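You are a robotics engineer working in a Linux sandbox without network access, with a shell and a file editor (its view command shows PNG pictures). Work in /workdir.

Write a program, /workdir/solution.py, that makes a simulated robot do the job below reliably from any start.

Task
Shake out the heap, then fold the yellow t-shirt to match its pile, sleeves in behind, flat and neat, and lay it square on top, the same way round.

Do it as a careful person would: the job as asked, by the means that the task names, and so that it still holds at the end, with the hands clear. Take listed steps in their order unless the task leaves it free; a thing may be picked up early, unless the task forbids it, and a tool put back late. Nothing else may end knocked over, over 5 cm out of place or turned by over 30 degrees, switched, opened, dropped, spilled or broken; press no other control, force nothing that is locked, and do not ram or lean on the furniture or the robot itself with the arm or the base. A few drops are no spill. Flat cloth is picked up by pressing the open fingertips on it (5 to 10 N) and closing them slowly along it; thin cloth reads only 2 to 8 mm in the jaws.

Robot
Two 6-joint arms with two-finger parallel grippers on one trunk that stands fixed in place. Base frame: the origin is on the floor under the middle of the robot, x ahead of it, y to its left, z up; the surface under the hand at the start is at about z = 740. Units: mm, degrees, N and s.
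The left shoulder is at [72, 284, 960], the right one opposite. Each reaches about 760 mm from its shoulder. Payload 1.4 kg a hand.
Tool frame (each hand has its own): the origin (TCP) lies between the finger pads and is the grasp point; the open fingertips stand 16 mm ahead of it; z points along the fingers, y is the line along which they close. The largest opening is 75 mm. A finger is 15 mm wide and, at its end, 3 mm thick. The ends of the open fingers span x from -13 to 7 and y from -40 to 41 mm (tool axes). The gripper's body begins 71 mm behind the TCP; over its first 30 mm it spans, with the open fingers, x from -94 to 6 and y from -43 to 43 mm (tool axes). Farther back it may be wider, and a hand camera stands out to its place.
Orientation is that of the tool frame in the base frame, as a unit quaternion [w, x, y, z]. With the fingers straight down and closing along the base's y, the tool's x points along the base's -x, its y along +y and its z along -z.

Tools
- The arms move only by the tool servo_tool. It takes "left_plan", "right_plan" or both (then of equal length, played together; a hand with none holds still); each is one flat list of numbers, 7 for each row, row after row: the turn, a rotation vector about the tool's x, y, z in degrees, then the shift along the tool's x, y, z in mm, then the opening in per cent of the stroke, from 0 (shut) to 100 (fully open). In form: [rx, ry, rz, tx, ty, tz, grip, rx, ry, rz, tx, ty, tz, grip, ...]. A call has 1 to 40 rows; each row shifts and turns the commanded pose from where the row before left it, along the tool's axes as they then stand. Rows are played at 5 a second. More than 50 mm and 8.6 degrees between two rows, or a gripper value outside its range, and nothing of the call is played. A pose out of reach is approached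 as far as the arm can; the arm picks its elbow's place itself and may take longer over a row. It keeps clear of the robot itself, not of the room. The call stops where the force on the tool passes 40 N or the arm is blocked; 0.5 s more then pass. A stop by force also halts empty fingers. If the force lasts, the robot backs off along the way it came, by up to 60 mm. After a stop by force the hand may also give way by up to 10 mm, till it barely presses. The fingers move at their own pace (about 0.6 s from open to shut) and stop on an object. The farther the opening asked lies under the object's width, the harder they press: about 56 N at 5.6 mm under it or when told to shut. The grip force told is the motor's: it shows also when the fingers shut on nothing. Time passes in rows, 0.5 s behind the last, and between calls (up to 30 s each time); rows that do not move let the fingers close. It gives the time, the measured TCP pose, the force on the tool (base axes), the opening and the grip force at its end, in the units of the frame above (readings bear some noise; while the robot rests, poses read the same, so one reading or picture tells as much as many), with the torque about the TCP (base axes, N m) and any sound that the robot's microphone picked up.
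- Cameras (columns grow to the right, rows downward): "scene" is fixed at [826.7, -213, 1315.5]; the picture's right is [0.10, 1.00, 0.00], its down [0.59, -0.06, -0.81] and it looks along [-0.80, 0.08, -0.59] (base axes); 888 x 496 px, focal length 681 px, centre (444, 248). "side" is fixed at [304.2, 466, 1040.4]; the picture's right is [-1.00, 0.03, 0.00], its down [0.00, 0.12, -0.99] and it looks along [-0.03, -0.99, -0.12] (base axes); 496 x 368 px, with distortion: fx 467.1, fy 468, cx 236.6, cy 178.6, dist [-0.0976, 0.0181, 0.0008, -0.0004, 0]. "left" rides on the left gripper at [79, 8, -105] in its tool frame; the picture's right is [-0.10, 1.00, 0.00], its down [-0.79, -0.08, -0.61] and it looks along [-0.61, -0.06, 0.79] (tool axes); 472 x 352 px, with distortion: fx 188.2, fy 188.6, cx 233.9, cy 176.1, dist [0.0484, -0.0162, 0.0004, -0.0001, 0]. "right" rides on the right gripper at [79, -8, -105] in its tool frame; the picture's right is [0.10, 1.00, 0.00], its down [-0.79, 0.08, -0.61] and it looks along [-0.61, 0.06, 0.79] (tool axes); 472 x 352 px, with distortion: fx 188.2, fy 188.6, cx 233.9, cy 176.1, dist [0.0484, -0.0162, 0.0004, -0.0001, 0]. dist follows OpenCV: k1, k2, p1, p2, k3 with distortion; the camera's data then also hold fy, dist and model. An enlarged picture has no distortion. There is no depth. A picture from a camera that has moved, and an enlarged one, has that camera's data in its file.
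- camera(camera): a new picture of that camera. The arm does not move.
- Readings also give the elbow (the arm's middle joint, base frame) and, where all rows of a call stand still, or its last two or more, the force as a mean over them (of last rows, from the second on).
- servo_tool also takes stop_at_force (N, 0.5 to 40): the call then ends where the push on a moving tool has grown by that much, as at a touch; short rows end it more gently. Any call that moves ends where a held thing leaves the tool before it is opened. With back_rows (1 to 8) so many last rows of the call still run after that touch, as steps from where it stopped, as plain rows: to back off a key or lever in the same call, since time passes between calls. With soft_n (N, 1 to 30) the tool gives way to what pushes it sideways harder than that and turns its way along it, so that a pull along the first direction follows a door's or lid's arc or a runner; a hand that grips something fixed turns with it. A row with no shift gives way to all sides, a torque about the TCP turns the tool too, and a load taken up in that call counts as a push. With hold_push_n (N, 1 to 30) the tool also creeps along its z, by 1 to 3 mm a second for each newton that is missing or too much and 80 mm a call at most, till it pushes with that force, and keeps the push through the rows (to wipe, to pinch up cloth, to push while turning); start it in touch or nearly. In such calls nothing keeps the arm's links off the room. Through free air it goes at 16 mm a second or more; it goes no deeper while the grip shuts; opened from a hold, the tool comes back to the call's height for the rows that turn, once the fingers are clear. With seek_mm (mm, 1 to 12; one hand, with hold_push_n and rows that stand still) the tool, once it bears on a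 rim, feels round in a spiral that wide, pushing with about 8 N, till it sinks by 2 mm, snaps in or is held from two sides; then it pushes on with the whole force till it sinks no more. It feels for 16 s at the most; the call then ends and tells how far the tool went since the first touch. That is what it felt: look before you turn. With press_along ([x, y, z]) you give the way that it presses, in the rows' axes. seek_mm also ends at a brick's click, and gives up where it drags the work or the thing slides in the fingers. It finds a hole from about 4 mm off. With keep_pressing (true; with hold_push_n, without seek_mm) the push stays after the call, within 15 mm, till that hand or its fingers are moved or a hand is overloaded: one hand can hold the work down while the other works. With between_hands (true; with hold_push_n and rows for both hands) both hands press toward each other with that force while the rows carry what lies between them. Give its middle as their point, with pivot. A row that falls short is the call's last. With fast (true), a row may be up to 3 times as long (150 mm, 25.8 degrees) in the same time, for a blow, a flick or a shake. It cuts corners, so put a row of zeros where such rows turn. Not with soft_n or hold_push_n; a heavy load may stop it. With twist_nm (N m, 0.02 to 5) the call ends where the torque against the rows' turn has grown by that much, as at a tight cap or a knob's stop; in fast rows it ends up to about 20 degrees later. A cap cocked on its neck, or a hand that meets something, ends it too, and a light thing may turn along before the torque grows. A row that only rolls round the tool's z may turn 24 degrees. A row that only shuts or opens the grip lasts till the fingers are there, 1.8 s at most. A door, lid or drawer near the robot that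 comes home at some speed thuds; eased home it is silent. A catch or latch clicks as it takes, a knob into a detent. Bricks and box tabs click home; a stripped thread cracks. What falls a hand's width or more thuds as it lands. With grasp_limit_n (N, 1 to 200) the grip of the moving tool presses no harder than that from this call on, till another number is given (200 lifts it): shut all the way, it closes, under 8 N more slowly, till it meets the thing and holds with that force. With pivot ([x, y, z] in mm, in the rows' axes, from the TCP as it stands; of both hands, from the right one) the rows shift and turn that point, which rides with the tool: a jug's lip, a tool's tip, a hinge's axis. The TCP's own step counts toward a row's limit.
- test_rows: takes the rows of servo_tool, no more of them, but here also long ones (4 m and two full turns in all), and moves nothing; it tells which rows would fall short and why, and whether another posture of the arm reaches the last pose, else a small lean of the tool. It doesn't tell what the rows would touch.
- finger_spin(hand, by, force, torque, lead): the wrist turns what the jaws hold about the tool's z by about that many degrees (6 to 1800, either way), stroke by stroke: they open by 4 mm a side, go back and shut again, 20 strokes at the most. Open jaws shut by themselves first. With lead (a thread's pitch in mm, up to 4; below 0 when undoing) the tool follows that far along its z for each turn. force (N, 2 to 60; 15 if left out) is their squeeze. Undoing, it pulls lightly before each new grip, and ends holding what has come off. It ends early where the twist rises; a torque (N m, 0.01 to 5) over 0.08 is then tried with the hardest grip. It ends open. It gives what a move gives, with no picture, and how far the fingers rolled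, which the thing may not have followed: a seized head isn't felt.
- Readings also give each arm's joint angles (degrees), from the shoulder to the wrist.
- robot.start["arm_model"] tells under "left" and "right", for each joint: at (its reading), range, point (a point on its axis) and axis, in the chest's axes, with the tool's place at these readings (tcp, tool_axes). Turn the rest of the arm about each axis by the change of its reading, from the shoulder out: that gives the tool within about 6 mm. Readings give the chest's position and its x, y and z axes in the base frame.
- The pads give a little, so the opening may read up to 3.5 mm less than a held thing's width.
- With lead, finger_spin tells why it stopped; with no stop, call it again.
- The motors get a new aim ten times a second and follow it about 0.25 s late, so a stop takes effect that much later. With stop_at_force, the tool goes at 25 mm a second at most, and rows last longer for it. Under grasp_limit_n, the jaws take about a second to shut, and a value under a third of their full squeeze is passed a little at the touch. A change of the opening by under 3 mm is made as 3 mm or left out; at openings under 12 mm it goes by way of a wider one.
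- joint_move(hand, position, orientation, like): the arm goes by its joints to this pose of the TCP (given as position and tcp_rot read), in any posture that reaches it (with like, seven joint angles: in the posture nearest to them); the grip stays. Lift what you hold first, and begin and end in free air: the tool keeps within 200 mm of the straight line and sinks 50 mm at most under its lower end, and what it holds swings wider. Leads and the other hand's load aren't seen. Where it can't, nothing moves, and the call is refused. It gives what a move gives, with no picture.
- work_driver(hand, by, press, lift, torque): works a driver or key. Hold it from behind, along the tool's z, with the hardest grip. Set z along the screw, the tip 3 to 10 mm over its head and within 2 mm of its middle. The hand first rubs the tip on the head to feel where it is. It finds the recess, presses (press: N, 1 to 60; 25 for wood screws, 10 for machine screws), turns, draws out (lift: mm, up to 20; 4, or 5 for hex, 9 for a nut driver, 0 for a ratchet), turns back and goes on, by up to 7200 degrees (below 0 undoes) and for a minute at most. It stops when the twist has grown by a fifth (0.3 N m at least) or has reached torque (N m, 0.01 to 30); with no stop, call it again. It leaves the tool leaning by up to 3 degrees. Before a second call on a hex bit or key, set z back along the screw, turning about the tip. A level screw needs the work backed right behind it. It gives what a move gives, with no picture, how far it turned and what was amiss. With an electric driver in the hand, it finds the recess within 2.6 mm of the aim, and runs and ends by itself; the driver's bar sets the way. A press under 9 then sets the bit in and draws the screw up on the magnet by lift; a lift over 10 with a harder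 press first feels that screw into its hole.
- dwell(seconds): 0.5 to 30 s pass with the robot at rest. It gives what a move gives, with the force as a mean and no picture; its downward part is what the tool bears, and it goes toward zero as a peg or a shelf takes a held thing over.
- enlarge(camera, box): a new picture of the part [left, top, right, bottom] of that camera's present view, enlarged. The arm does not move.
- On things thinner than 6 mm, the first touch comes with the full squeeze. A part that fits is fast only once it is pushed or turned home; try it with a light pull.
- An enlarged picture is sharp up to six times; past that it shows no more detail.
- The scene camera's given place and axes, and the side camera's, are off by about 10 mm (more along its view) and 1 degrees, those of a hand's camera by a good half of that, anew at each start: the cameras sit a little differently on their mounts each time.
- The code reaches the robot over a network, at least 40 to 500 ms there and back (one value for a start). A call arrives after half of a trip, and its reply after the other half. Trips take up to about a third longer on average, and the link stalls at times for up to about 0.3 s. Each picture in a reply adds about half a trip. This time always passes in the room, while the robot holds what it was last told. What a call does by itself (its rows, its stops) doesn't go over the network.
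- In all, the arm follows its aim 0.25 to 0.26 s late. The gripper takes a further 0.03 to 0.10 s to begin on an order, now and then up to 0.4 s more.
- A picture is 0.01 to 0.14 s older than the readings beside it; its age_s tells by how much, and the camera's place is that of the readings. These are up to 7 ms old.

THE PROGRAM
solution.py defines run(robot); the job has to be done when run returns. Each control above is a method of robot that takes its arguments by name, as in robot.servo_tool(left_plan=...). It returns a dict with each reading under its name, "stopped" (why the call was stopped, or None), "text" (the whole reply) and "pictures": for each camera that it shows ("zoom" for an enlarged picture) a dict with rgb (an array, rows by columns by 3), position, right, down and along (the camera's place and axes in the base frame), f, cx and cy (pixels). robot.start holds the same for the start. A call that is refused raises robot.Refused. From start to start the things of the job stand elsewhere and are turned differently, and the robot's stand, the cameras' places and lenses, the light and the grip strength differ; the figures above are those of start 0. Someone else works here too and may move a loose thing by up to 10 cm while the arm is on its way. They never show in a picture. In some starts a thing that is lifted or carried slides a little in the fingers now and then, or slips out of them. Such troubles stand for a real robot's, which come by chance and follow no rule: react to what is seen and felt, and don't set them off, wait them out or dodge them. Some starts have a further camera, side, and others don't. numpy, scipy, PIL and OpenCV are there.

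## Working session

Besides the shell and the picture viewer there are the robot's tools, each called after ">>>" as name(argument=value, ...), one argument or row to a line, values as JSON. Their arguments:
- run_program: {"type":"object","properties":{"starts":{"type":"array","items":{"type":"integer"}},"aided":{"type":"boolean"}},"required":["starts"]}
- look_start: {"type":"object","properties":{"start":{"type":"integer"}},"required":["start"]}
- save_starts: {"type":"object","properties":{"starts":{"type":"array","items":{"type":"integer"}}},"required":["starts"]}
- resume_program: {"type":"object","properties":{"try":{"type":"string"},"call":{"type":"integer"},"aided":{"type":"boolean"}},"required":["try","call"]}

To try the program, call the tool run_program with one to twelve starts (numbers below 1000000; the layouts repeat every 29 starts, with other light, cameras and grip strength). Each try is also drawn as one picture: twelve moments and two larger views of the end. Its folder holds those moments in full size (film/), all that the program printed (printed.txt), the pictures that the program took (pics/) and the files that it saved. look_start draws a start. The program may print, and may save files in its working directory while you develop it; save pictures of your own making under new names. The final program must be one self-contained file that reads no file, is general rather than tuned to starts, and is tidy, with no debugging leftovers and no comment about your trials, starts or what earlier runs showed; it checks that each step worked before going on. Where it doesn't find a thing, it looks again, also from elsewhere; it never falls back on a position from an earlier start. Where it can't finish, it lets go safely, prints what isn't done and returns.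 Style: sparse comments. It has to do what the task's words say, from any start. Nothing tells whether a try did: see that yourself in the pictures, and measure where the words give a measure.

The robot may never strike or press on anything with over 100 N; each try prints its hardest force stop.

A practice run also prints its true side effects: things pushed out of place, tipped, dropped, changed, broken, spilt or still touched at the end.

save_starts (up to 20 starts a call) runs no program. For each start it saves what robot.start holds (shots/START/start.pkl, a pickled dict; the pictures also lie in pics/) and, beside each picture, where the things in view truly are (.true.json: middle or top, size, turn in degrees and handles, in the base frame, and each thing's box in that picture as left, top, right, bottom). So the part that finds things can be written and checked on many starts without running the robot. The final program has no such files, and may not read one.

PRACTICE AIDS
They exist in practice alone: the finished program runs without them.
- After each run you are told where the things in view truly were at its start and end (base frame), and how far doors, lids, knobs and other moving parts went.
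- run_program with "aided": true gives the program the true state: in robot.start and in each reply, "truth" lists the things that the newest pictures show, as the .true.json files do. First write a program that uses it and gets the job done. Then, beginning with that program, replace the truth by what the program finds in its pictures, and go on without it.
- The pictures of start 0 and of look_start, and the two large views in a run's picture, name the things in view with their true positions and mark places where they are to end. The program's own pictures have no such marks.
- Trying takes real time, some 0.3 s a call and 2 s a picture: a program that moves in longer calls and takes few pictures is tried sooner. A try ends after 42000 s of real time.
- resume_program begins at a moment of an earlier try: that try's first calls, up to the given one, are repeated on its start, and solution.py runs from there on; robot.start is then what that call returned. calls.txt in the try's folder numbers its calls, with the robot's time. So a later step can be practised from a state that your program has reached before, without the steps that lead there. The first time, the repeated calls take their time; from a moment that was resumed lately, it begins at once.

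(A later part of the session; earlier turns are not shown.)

```bash
cd /workdir/dev && wc -l p_*.py && cat p_job.py
```

```text
  293 p_geo.py
  314 p_hands.py
  505 p_job.py
  222 p_rig.py
  296 p_see.py
 1630 total


# ---------------------------------------------------------------- pushing a stack

GYRATION = 77.0
BALANCE = np.array([-10, 8, 0, -8])


def as_complex(xy):
    return xy[0] + 1j * xy[1]


def as_point(z):
    return np.stack([np.real(z), np.imag(z)], -1)


def pushed(middle, collar, size, side, lever, travel):
    """A stack pushed on one side, lever mm left of where it balances: its middle and collar, and the finger's place and way (all complex)."""
    turn = -travel * lever / GYRATION ** 2
    facing = collar * 1j ** side
    middle = middle + travel * np.sinc(turn / 2 / np.pi) * facing * np.exp(1j * (turn / 2 - lever / 370))
    facing = facing * np.exp(1j * turn)
    return middle, collar * np.exp(1j * turn), middle + facing * (1j * (lever + BALANCE[side]) - 8 - size[1 - side % 2] / 2), facing


def best_push(pile, goal, mm, degrees, margin):
    """The first of at most two pushes that bring the pile nearest to goal, or None if it is near enough."""
    pushes = np.array(list(itertools.product(range(4), range(-54, 55, 9), range(30, 230, 15)))).T

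    def miss(middle, collar):
        return (abs(middle - as_complex(goal.middle)) / mm) ** 2 + (np.angle(collar / as_complex(goal.collar), deg=True) / degrees) ** 2

    def outcomes(*place):
        cost = 0.7 + (pushes[2] / 250) ** 2
        for share in (0, 0.5, 1):
            middle, collar, finger, facing = pushed(*place, pile.size, *pushes[:2], share * pushes[2])
            out = finger - as_complex(BASE["right"])
            askew = abs(np.angle(facing / out, deg=True)) > np.interp(abs(out), [560, 700], [100, 45])
            cost = cost + 1e4 * (askew | (abs(out) > 718) | (share * sample(margin, as_point(middle)) < share * 58))
        return middle, collar, cost

    now = as_complex(pile.middle), as_complex(pile.collar)
    middle, collar, cost = outcomes(*now)
    allowed = np.nonzero(cost < 1e4)[0]
    *later, more = outcomes(middle[allowed, None], collar[allowed, None])
    totals = cost[allowed] + np.minimum(miss(middle, collar)[allowed], (more + miss(*later)).min(1))
    return pushes[:, allowed[totals.argmin()]] if len(allowed) and totals.min() < miss(*now) else None


# ---------------------------------------------------------------- the job

WIDTH, OVER, PLUMP = 164.0, 17.0, (16.0, -4.0)


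class Job(Hands):
    home, stacked, chance = None, False, np.random.default_rng(0)

    def spot(self, along, inset):
        return self.along * along + self.into * (self.edge + inset)

    def learn_bench(self):
        views = self.calibrate()
        self.note("views", "cal", views)
        top, raised = TopView(views), TopView(views, 30)
        surface = pieces(grown(grown(top.surely_table, -4), 4))[0]
        self.front = front_edge(surface)
        self.into, self.along, self.edge = self.front[:2], left_of(self.front[:2]), self.front[2]
        self.margin = -distances(inside(cv2.convexHull(outline(surface).astype(np.float32))[:, 0]))
        found = [m for m in pieces(raised.cloth, 9000) if (raised.yellow & m).sum() > 0.7 * m.sum()]
        if len(found) < 2:
            raise Failed("the heap and the pile were not both found")
        pile = max(found, key=lambda m: Box(m, self.into).fill + (raised.blue & m).sum() * 1e-3)
        heap = next(m for m in found if m is not pile)
        self.mask, self.middle = heap, GRID[heap].mean(0)
        clutter = ~top.table & (top.quality > 0.2) & (GRID @ self.into > self.edge + 50) & (GRID @ self.along < self.middle @ self.along)
        self.clutter = grown(grown(clutter & ~grown(heap, 45), -6), 6)
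        self.find_pile(GRID[pile].mean(0), None)
        self.home = self.pile

    def find(self, xy, height, collar, other):
        """Measures a folded stack near xy, looking again from elsewhere if it is not well in view."""
        for aside in (0, 0, 90, -180):
            xy = xy + aside * self.along
            try:
                views = self.inspect(xy)
                self.note("views", "find", views)
                box = measure(views, xy, height, collar, other)
            except Failed:
                continue
            self.note("box", box)
            cut_off = len(box.hidden) > 200
            if np.linalg.norm(box.middle - xy) < 70 and min(box.size) > 135 and not cut_off:
                return box
            xy = box.middle + 30 * unit(box.hidden.mean(0) - box.middle) if cut_off else box.middle
        raise Failed("the folded shirts are not to be seen")

    def find_pack(self, xy, collar):
        return self.find(xy, 22, collar, self.pile.mask)

    def map_shirt(self):
        top = TopView(self.views, 4)
        found = pieces(top.cloth & ~grown(self.clutter, 10) & ~grown(self.pile.mask, 14), 9000)
        if found:
            self.mask = min(found, key=lambda m: np.linalg.norm(GRID[m] - self.middle, axis=1).min())
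            self.middle, self.print_up = GRID[self.mask].mean(0), (top.red & self.mask).sum() > 40
            self.cloth = GRID[self.mask & (GRID @ self.into > self.edge + 6)]
        return bool(found)

    def look_at_shirt(self, xy=None):
        self.middle = self.middle if xy is None else xy
        for xy in (self.middle, self.spot(60, 150), self.spot(250, 200)):
            self.views = self.survey(xy)
            self.note("views", "shirt", self.views)
            if self.map_shirt():
                if self.mask.sum() * CELL ** 2 > 55000:
                    align(self.views, self.mask)
                    self.map_shirt()
                self.note("checkpoint")
                return
        raise Failed("the shirt is not to be seen")

    def release(self):
        """Puts down what the hands hold and clears them."""
        held = [h for h in BASE if self.grip[h] < 5 and self.holding(h) and self.target(h)[0][2] > TABLE + 170]
        with suppress(Failed):
            if held:
                self.put_down(held)
        with suppress(Failed):
            self.go(**{h: [(None, None, 60, 2)] for h in BASE})
        for clear in (lambda: self.rise(*BASE), self.clear_left, lambda: self.park("right"), self.clear_left):
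            with suppress(Failed):
                clear()

    def put_down(self, hands):
        self.take_line()
        for free in set(BASE) - set(hands):
            self.park(free)
            self.apart = 0
        rows = [self.line(self.spot(along, 140), height, self.into) for along, height in ((230, 470), (40, 170), (-30, 40))]
        self.go(speed=40, **{h: self.both(rows)[h] for h in hands})

    def attempt(self, step, *arguments):
        """Runs a step, and tells whether it went through; after a failure the hands are clear."""
        try:
            step(*arguments)
            return True
        except Failed as failure:
            self.note("FAILED", failure)
            self.release()
            return False

    # -- the pile

    def find_pile(self, xy, collar):
        self.pile = self.find(xy, self.level, collar if self.stacked else None, self.mask & (not self.stacked))

    def draw_pile(self, goal, within):
        for _ in range(3):
            if np.linalg.norm(self.pile.middle - goal) < within:
                return
            self.attempt(self.draw, self.pile.middle, goal)
            self.find_pile(goal, self.pile.collar)

    def push_pile(self, goal, mm, degrees):
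        for _ in range(6):
            push = best_push(self.pile, goal, mm, degrees, self.margin)
            if push is None:
                return
            place = as_complex(self.pile.middle), as_complex(self.pile.collar)
            middle, collar, finger, facing = (as_point(z) for z in pushed(*place, self.home.size, *push[:2], np.linspace(0, push[2], 8)))
            self.note("push", push, uv(middle[-1]), 45 - heading(collar[-1]))
            self.attempt(self.shunt, list(zip(finger, facing)), 26 if self.stacked else 13)
            self.find_pile(middle[self.reached], collar[round(0.75 * self.reached)])

    def put_pile_back(self):
        self.note("checkpoint")
        self.push_pile(self.home.moved(self.home.middle + 12 * self.into, 0), 22, 14)
        self.note("checkpoint")
        self.draw_pile(self.home.middle, 45)
        if np.linalg.norm(self.pile.middle - self.home.middle) > 45 or abs(self.pile.turn_to(self.home)) > 27:
            raise Failed("the pile is not back in its place")

    def make_room(self):
        """Pushes the pile along the table, as far as it can be fetched from, if it stands where the shirt has to lie."""
        for shift in np.arange(350 - (GRID[self.pile.mask] @ self.along).min(), 35, -10):
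            goal = self.pile.middle + shift * self.along
            if np.linalg.norm(goal - BASE["right"][:2]) < 730 and sample(self.margin, goal[None])[0] > 72:
                return self.push_pile(self.pile.moved(goal, 0), 26, 40)

    # -- shaking out

    def first_free(self, inset, width, room):
        """How far along the table a line across it keeps that much room to the other things."""
        for along in range(-140, 100, 10):
            if not sample(self.clutter, np.linspace(self.spot(along - room, inset), self.spot(along - room, inset + width), 40)).any():
                return along
        raise Failed("there is no room for the shirt")

    def lane(self):
        """The way of the held edge as the shirt is drawn out: between the pile and the other things, and within reach."""
        wide = np.interp(self.apart, [300, 380], [0, 1])
        along, inset, angle, length = -95 + 25 * wide, 190 - np.clip(self.edge - 340, 10, 65) * wide, 14 - 11 * wide, HEM[1] - 68 * wide
        limit, across = (GRID[self.pile.mask] @ self.along).min() + 15, toward(heading(self.into) - angle)
        first = max(self.first_free(inset - 150, 380, 94), min(along, limit - length - 25))
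        for along, depth, spare in itertools.product(np.arange(first, 90, 15), [inset, inset + 18, *np.arange(inset - 20, 120, -20)], (65, 25)):
            end, back = self.spot(along, depth), left_of(across)
            run = np.clip(limit - along, length + 25, length + spare)
            steps = (run, length + 50), (run - 12, length - 50), (length * 0.6, length * 0.42), (50, 28), (0, 6), (-10, 60)
            rows = [self.line(end + back * short, height, across) for short, height in steps]
            if all(lean_for("left", *row["left"][:2], self.front) is not None for row in rows[:-1]) and self.possible(**self.both(rows)):
                self.note("lane", uv(end), run, self.apart)
                self.middle = end + back * length / 2
                return rows[:-1]
        raise Failed("there is no room to lay the shirt out")

    def lift(self, over, height):
        """Raises what both hands hold; a left hand that stands under the right arm first draws back."""
        self.take_line()
        left, right = (self.target(h)[0] for h in BASE)
        self.apart, shift = max(self.apart, 190), np.r_[(over - (left + right)[:2] / 2) * 0.3, 140]
        low, halfway = (self.line(over - shift[:2], z, unit(self.into + unit((right - left)[:2]))) for z in (70, 280))
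        straight = {"left": (left + shift, None, None), "right": (right + shift, None, None)}
        ways = [self.both([first, halfway, self.line(over, height, self.into)]) for first in (straight, low)]
        self.go(speed=55, **max(ways, key=lambda way: min(22, self.room(**way))))

    def shake_and_lay(self, step):
        """Lifts what both hands hold, stretches and shakes it, and draws it out over the table, away from the pile."""
        over = self.spot(230, np.clip(555 - self.edge, 145, 200))
        self.lift(over, HEM[1] + 40)
        self.stretch(over, HEM[1] + 40, self.into, step)
        self.note("hung", *BASE)
        if not self.holding(*BASE):
            raise Failed("the shirt slipped out of the fingers")
        self.go(speed=140, turn=20, **self.both([self.line(over, HEM[1] + z, self.into) for z in (120, 25, 120, 25, 50)]))
        rows = self.lane()
        self.go(speed=25, **self.both(rows[:1]))
        self.go(speed=42, **self.both(rows[1:]))
        self.note("laid", *BASE)

    def leave_shirt(self):
        across = unit((self.position("right") - self.position("left"))[:2])
        self.let_go(left=np.interp(self.apart, [310, 380], [-0.9, 0]) * unit(left_of(across) + 0.5 * across), right=-0.9 * left_of(across))
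        self.clear_left()

    def take_ends(self, way, depth=23, forward=0.0):
        left, right = extreme(self.cloth, -way - forward * self.into, depth), extreme(self.cloth, way, depth)
        self.pinch(left=Grip(left, toward(radial("left", left) + 90), 0, 25), right=Grip(right, way, 0, 45, -40))

    def change_hands(self):
        """Swings the right hand's end of the laid shirt round the left hand's; then each hand takes what the other held."""
        pivot = self.spot(-30, 50)
        radius = min(self.apart - 25, (GRID[self.pile.mask] @ self.along).min() - 25)
        arc = [at(pivot + radius * toward(heading(self.along) - angle), height) for angle, height in ((72, 60), (50, 110), (28, 90), (12, 40), (4, 8))]
        path = [(p, (10, 0, self.target("right")[1][2]), None) for p in arc]
        self.go(speed=30, left=[(at(pivot, 8), self.upright("left", pivot, self.closing("left")), None)], right=path[:1])
        self.let_go(left=-0.5 * self.into)
        self.clear_left()
        self.go(speed=35, right=path[1:])
        self.let_go(right=-0.5 * self.into)
        self.look_at_shirt(self.spot(140, 150))
        self.take_ends(-self.along, 34, 0.35)

    def open_heap(self, way, turn):
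        """Shakes the shirt out by its two ends along way; with turn, once more with the ends in the other hands."""
        self.take_ends(way)
        self.shake_and_lay(50)
        if turn:
            self.change_hands()
            self.shake_and_lay(50)
        self.let_go(left=np.zeros(2), right=-0.4 * self.along)
        self.clear_left()

    def print_faces(self, way):
        red = np.vstack([v.on_plane(np.argwhere((classes(v)[..., 2] > 0.5) & v.clear)[:, ::-1], 25) for v in self.views]) - self.middle
        red = red[np.linalg.norm(red, axis=1) < 120]
        return len(red) > 15 and np.median(red @ way) > 0

    def take_corners(self, down):
        """Takes the two corners at the end that down points to."""
        far = -left_of(down)
        end = self.cloth[self.cloth @ down > (self.cloth @ down).max() - 130]
        near = from_rim(self.mask, from_rim(self.mask, extreme(end, down - far, 60), -far, 31), down, 17)
        self.pinch(left=Grip(near, down - 0.2 * far), right=Grip(extreme(end, down + far, 28), down + 0.35 * far, 11, 25, -20))

    def take_tips(self):
        """Takes the likeliest pair of tips that the hands reach; a little chance keeps a poor choice from repeating."""
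        pairs = sorted(tip_pairs(self.mask, self.along), key=lambda pair: pair[0] + 0.8 * self.chance.random())
        for (_, tips), slant in itertools.product(pairs[:2 if self.middle @ self.into > self.edge + 170 else 4], (1.0, 0.5)):
            left, right = sorted(tips, key=lambda tip: tip @ (self.into - slant * self.along))
            first, second = cap(self.cloth, left, 46), cap(self.cloth, right, 36)
            turn = np.clip(1.3 * wrap(heading(right - left) - heading(self.into)), -45, 80)
            with suppress(OutOfReach):
                return self.pinch(left=Grip(first, left - first, 0, 90), right=Grip(second, right - second, 11, 60, turn))
        raise OutOfReach("no two tips of the shirt are within reach")

    def lay_again(self, shape):
        """Lifts a heap by its two ends, an open shirt by the end that hung lowest, and a tangled one by two of its tips."""
        hem_first = shape.down @ self.along > 0.8 and shape.misfit(POINTS[:, 1] > 230) < 5
        neck_first = shape.down @ self.along < -0.8 and shape.error < 10 and shape.share > 0.8
        try:
            if shape.share < 0.3:
                return self.open_heap(unit(self.into - self.along), not self.print_faces(-self.along))
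            if neck_first and self.print_up:
                return self.open_heap(shape.across, True)
            if hem_first or neck_first:
                self.take_corners(shape.down if hem_first else self.along)
            else:
                self.take_tips()
        except OutOfReach:
            way = self.spot(150, 120) - self.middle
            return self.slide(self.middle, self.middle + unit(way) * np.clip(np.linalg.norm(way), 50, 150), heading(way) + 90, 0)
        self.shake_and_lay(20)
        self.leave_shirt()

    def flatten(self):
        """Lays the shirt out until it lies flat on its face, with its neck toward the pile."""
        for tries in range(24):
            self.look_at_shirt()
            shape = fit_shirt(self.mask, heading(self.along))
            sleeves = min(self.half_width(shape, sign, 60, 170) for sign in (1, -1))
            self.note("fit", shape.misfit(PART != "sleeve"), sleeves, shape.misfit(POINTS[:, 1] > 230), shape.share, self.print_up, uv(shape.neck), uv(shape.down * 100), shape.error)
            flat = shape.misfit(PART != "sleeve") < 6.5 + tries / 8 and shape.share > 0.88 and sleeves > 165
            if flat and not self.print_up and shape.down @ self.along < -0.8:
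                return shape
            self.attempt(self.lay_again, shape)
        raise Failed("the shirt could not be laid out flat")

    # -- folding

    def half_width(self, shape, sign, top, bottom):
        """How far the cloth reaches out on one side, between two levels below the neck."""
        across, down = (shape.local(GRID[self.mask]) * [sign, 1]).T
        return np.percentile([across[abs(down - level) < 5].max(initial=0) for level in range(top, bottom, 10)], 70)

    def fold_edge(self, shape, sign, xy, normal, line, arch, rise):
        """Takes the edge at xy and turns it over a line that far from the shirt's middle."""
        self.note("edge", uv(xy), shape.local(xy), line)
        across, down = shape.local(self.pinch(right=Grip(xy, normal, 11, 35, -35))["right"]) * [sign, 1]
        self.note("held at", across, down)
        self.turn_over(sign * shape.across, shape.place((sign * (2 * line - across), down - rise)) + self.shift["right"], arch)

    def drag(self, shape, way, turn, lead):
        """Slides the shirt by a point ahead of its middle and so far to one side that it also turns; gives its new place."""
        self.note("drag", uv(way), turn)
        before, length = self.middle, np.linalg.norm(way)
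        per_mm = np.degrees(length / (135 ** 2 + lead ** 2))
        lever = np.clip(turn / per_mm, -90, 90) * abs(unit(way) @ shape.across)
        start = before + unit(way) * lead - left_of(unit(way)) * lever
        spin = rot(UP, lever * per_mm)[:2, :2]
        self.attempt(self.slide, start, before + way + spin @ (start - before), heading(shape.down), lever * per_mm)
        self.look_at_shirt(before + way)
        return Shape(self.middle + spin @ (shape.neck - before), spin @ shape.down)

    def bring_to_front(self, shape, side):
        """Draws the shirt to the table's front edge, where both hands reach it; side is the one that still lies open."""
        limit = (GRID[self.pile.mask] @ self.along).min()
        least = self.first_free(20, 200, 30) + HEM[1] / 2
        goal = self.spot(np.clip(limit - 225, least, max(least + 45, 115)), 108)
        for _ in range(2):
            way = goal - shape.place((0, HEM[1] / 2))
            if np.linalg.norm(way) > 30:
                shape = refit(self.drag(shape, way, 0.75 * wrap(heading(-self.along) - heading(shape.down) - 3), 70), self.mask, [side])
        return shape

    def fold_side(self, shape, sign, line, first):
        """Turns one side in: first the corner of the hem, then the sleeve, which takes the rest along."""
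        corners = 0
        for _ in range(6):
            outward, local = sign * shape.across, shape.local(GRID[self.mask]) * [sign, 1]
            sleeve, skirt = (local[:, 0] > 135) & (local[:, 1] < 215), (local[:, 0] > 112) & (local[:, 1] > 320)
            overhang = self.edge + 14 - (GRID[self.mask][sleeve | skirt] @ self.into).min(initial=1e4)
            self.note("side", sign, sleeve.sum(), skirt.sum(), overhang, [self.half_width(shape, sign, a, a + 60) for a in (50, 140, 230, 320)], uv(shape.neck), uv(shape.down * 100))
            if overhang > 0:
                shape = refit(self.drag(shape, (overhang + 18) * self.into, 0, 80), self.mask, [sign, -sign] if first else [sign])
                continue
            if skirt.sum() >= 40 and corners < 3:
                corner = extreme(GRID[self.mask][local[:, 1] > 280], outward + 0.8 * shape.down, 28)
                self.attempt(self.fold_edge, shape, sign, corner, unit(outward + 0.25 * shape.down), WIDTH / 2 - 1 - 7 * corners, 1.0, 18)
                corners += 1
            elif sleeve.sum() >= 60:
                normal = unit(outward - 0.17 * shape.down)
                self.attempt(self.fold_edge, shape, sign, extreme(GRID[self.mask][sleeve], normal, 28), normal, line, 0.8, 8)
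            else:
                return shape
            self.look_at_shirt()
            shape = refit(shape, self.mask, [-sign]) if first else shape
        raise Failed("a side of the shirt would not stay folded")

    def fold_in_half(self, strip):
        """Takes the strip by its shoulders and turns the collar end over onto the hem end."""
        down, far = -strip.collar, strip.across * np.sign(strip.across @ self.into)
        levels = self.cloth @ down
        top, hem = np.percentile(levels, [0.2, 99])
        shoulders, skirt = (np.percentile(self.cloth[abs(levels - level) < 20] @ far, [2, 98]) for level in (top + 60, hem - 60))
        left, right = (from_rim(self.mask, down * (top + 60) + far * side, -down, 13) for side in shoulders + [20, -15])
        held = self.pinch(left=Grip(left + 8 * down, -down, 0, 30, 30), right=Grip(right, -down, 18, 30, 30))
        pull = down * np.clip((self.spot(max(-5, self.first_free(20, 200, 30) + 80), 100) @ down - hem), -100, 0)
        aside = dict(zip(BASE, (skirt - shoulders).mean() + np.array([-2, 8])))
        goals = {h: xy + self.shift[h] + pull + down * (top + hem + OVER - 2 * xy @ down) + far * aside[h] for h, xy in held.items()}
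        self.note("half", hem - top, shoulders, skirt, uv(pull), *[(round(xy @ down - top), round(xy @ far)) for xy in held.values()])
        self.turn_over_with_both(down, pull, goals)

    def fold_sides(self, shape):
        far = np.sign(shape.across @ self.into)
        shape = self.bring_to_front(self.fold_side(shape, -far, WIDTH / 2, True), far)
        shape = self.fold_side(shape, far, np.clip(WIDTH - self.half_width(shape, -far, 60, 200), 73, 91), False)
        self.note("box", Box(self.mask, -shape.down))
        return shape

    def matches(self, pack):
        """Whether the folded shirt is square, as large as those on the pile, and shows its print in the middle."""
        centred = len(pack.red) > 80 and np.linalg.norm(pack.red.mean(0) - pack.middle) < 23
        self.note("pack", pack.fill, pack.size - self.home.size - PLUMP, len(pack.red), uv(pack.red.mean(0) - pack.middle))
        return centred and pack.fill > 0.9 and np.abs(pack.size - self.home.size - PLUMP).max() < 25

    def fold(self):
        """Folds the shirt, and begins anew while it does not match the pile."""
        for rounds_left in (3, 2, 1, 0):
            shape = self.flatten()
            with suppress(Failed):
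                shape = self.fold_sides(shape)
                strip = Box(self.mask, shape.down)
                if rounds_left and (strip.fill < 0.92 or abs(strip.size - self.home.size - PLUMP)[0] > 27):
                    continue
                pack = self.halve(shape)
                if self.matches(pack) or not rounds_left:
                    return pack
        raise Failed("the shirt could not be folded")

    def halve(self, shape):
        for _ in range(3):
            strip = Box(self.mask, -shape.down)
            self.attempt(self.fold_in_half, strip)
            self.look_at_shirt(strip.middle - 90 * strip.collar)
            if Box(self.mask, strip.collar).size[1] < HEM[1] - 60:
                return self.find_pack(self.middle, -strip.collar)
        raise Failed("the shirt could not be folded in half")

    # -- stacking

    def draw_onto(self, pack, pile):
        """Takes the folded shirt by the ends of its fold and draws it up over the pile's collar edge, low so that it stays shut."""
        self.mask, self.cloth = pack.mask, GRID[pack.mask]
        pack = pack.moved(pack.place(0, max(0, 192 - pack.size[1]) / 2), 0)
        near = pack.across * np.sign(pack.across @ -self.into)
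        out = {"left": near, "right": -near}
        held = self.pinch(**{h: Grip(extreme(self.cloth, out[h] - pack.collar, 30) - 4 * out[h], 0.15 * out[h] - pack.collar, 10, 20) for h in BASE})
        local = {h: np.array([pack.across, pack.collar]) @ (held[h] + 5 * out[h] - pack.middle) for h in BASE}
        self.note("held at", local["left"], local["right"])
        rows, travel = [], np.linalg.norm(pile.middle - pack.middle)
        for short, height in ((travel - 12, 10), (215, 53), (160, 74), (110, 88), (60, 92), (24, 66), (4, 32), (-5, 14)):
            box = pack.between(pile, min(1.0, (travel - short) / (travel - 100)))
            box.middle = box.middle + (short - (box.middle - pile.middle) @ pile.collar) * pile.collar
            rows.append(self.pair({h: at(box.place(*local[h]) + self.shift[h], self.level + height) for h in BASE}, pack.turn_to(box)))
        self.go(speed=13, **self.both(rows))
        self.stacked, self.level = True, self.level + 32
        self.note("laid", *BASE)
        self.let_go(**{h: unit(0.4 * out[h] - pile.collar) for h in BASE})
        self.clear_left()

    def beside(self, pack):
        xy = pack.middle - 240 * pack.collar
        xy += self.into * max(0, self.edge + 100 - xy @ self.into)
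        return xy + self.along * (240 - (pack.middle - xy) @ pack.collar)

    def stack(self, pack):
        """Both hands are needed to move the folded shirt, so the pile is brought to where both reach."""
        before = self.pile
        self.find_pile(before.middle, before.collar)
        if np.linalg.norm(self.pile.middle - before.middle) > 30:
            self.home = self.home.moved(self.home.middle + self.pile.middle - before.middle, before.turn_to(self.pile))
        self.draw_pile(self.spot(self.beside(pack) @ self.along + 45, 105), 45)
        self.push_pile(pack.moved(self.beside(pack) + 100 * (self.along + self.into), 0), 130, 12)
        for _ in range(3):
            pack = self.find_pack(pack.middle, pack.collar)
            self.draw_pile(self.beside(pack), 28)
            self.note("checkpoint")
            pack = self.find_pack(pack.middle, pack.collar)
            if max(pack.size) < 250 and np.linalg.norm(pack.middle - self.pile.middle) > 150:
                self.attempt(self.draw_onto, pack, self.pile)
            self.find_pile(self.pile.middle, self.pile.collar)
            if self.stacked:
                break
        if not self.stacked or (self.pile.size - self.home.size - PLUMP).max() > 35:
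            raise Failed("the folded shirt does not lie square on its pile")

    def fold_and_stack(self):
        self.learn_bench()
        self.make_room()
        self.stack(self.fold())

    def work(self):
        for step in (self.fold_and_stack, self.put_pile_back):
            try:
                step()
            except Exception as failure:
                self.note("GAVE UP", failure)
                print("Not done:", failure)
                self.release()
            if self.home is None:
                return


def run(robot):
    Job(robot).work()
```

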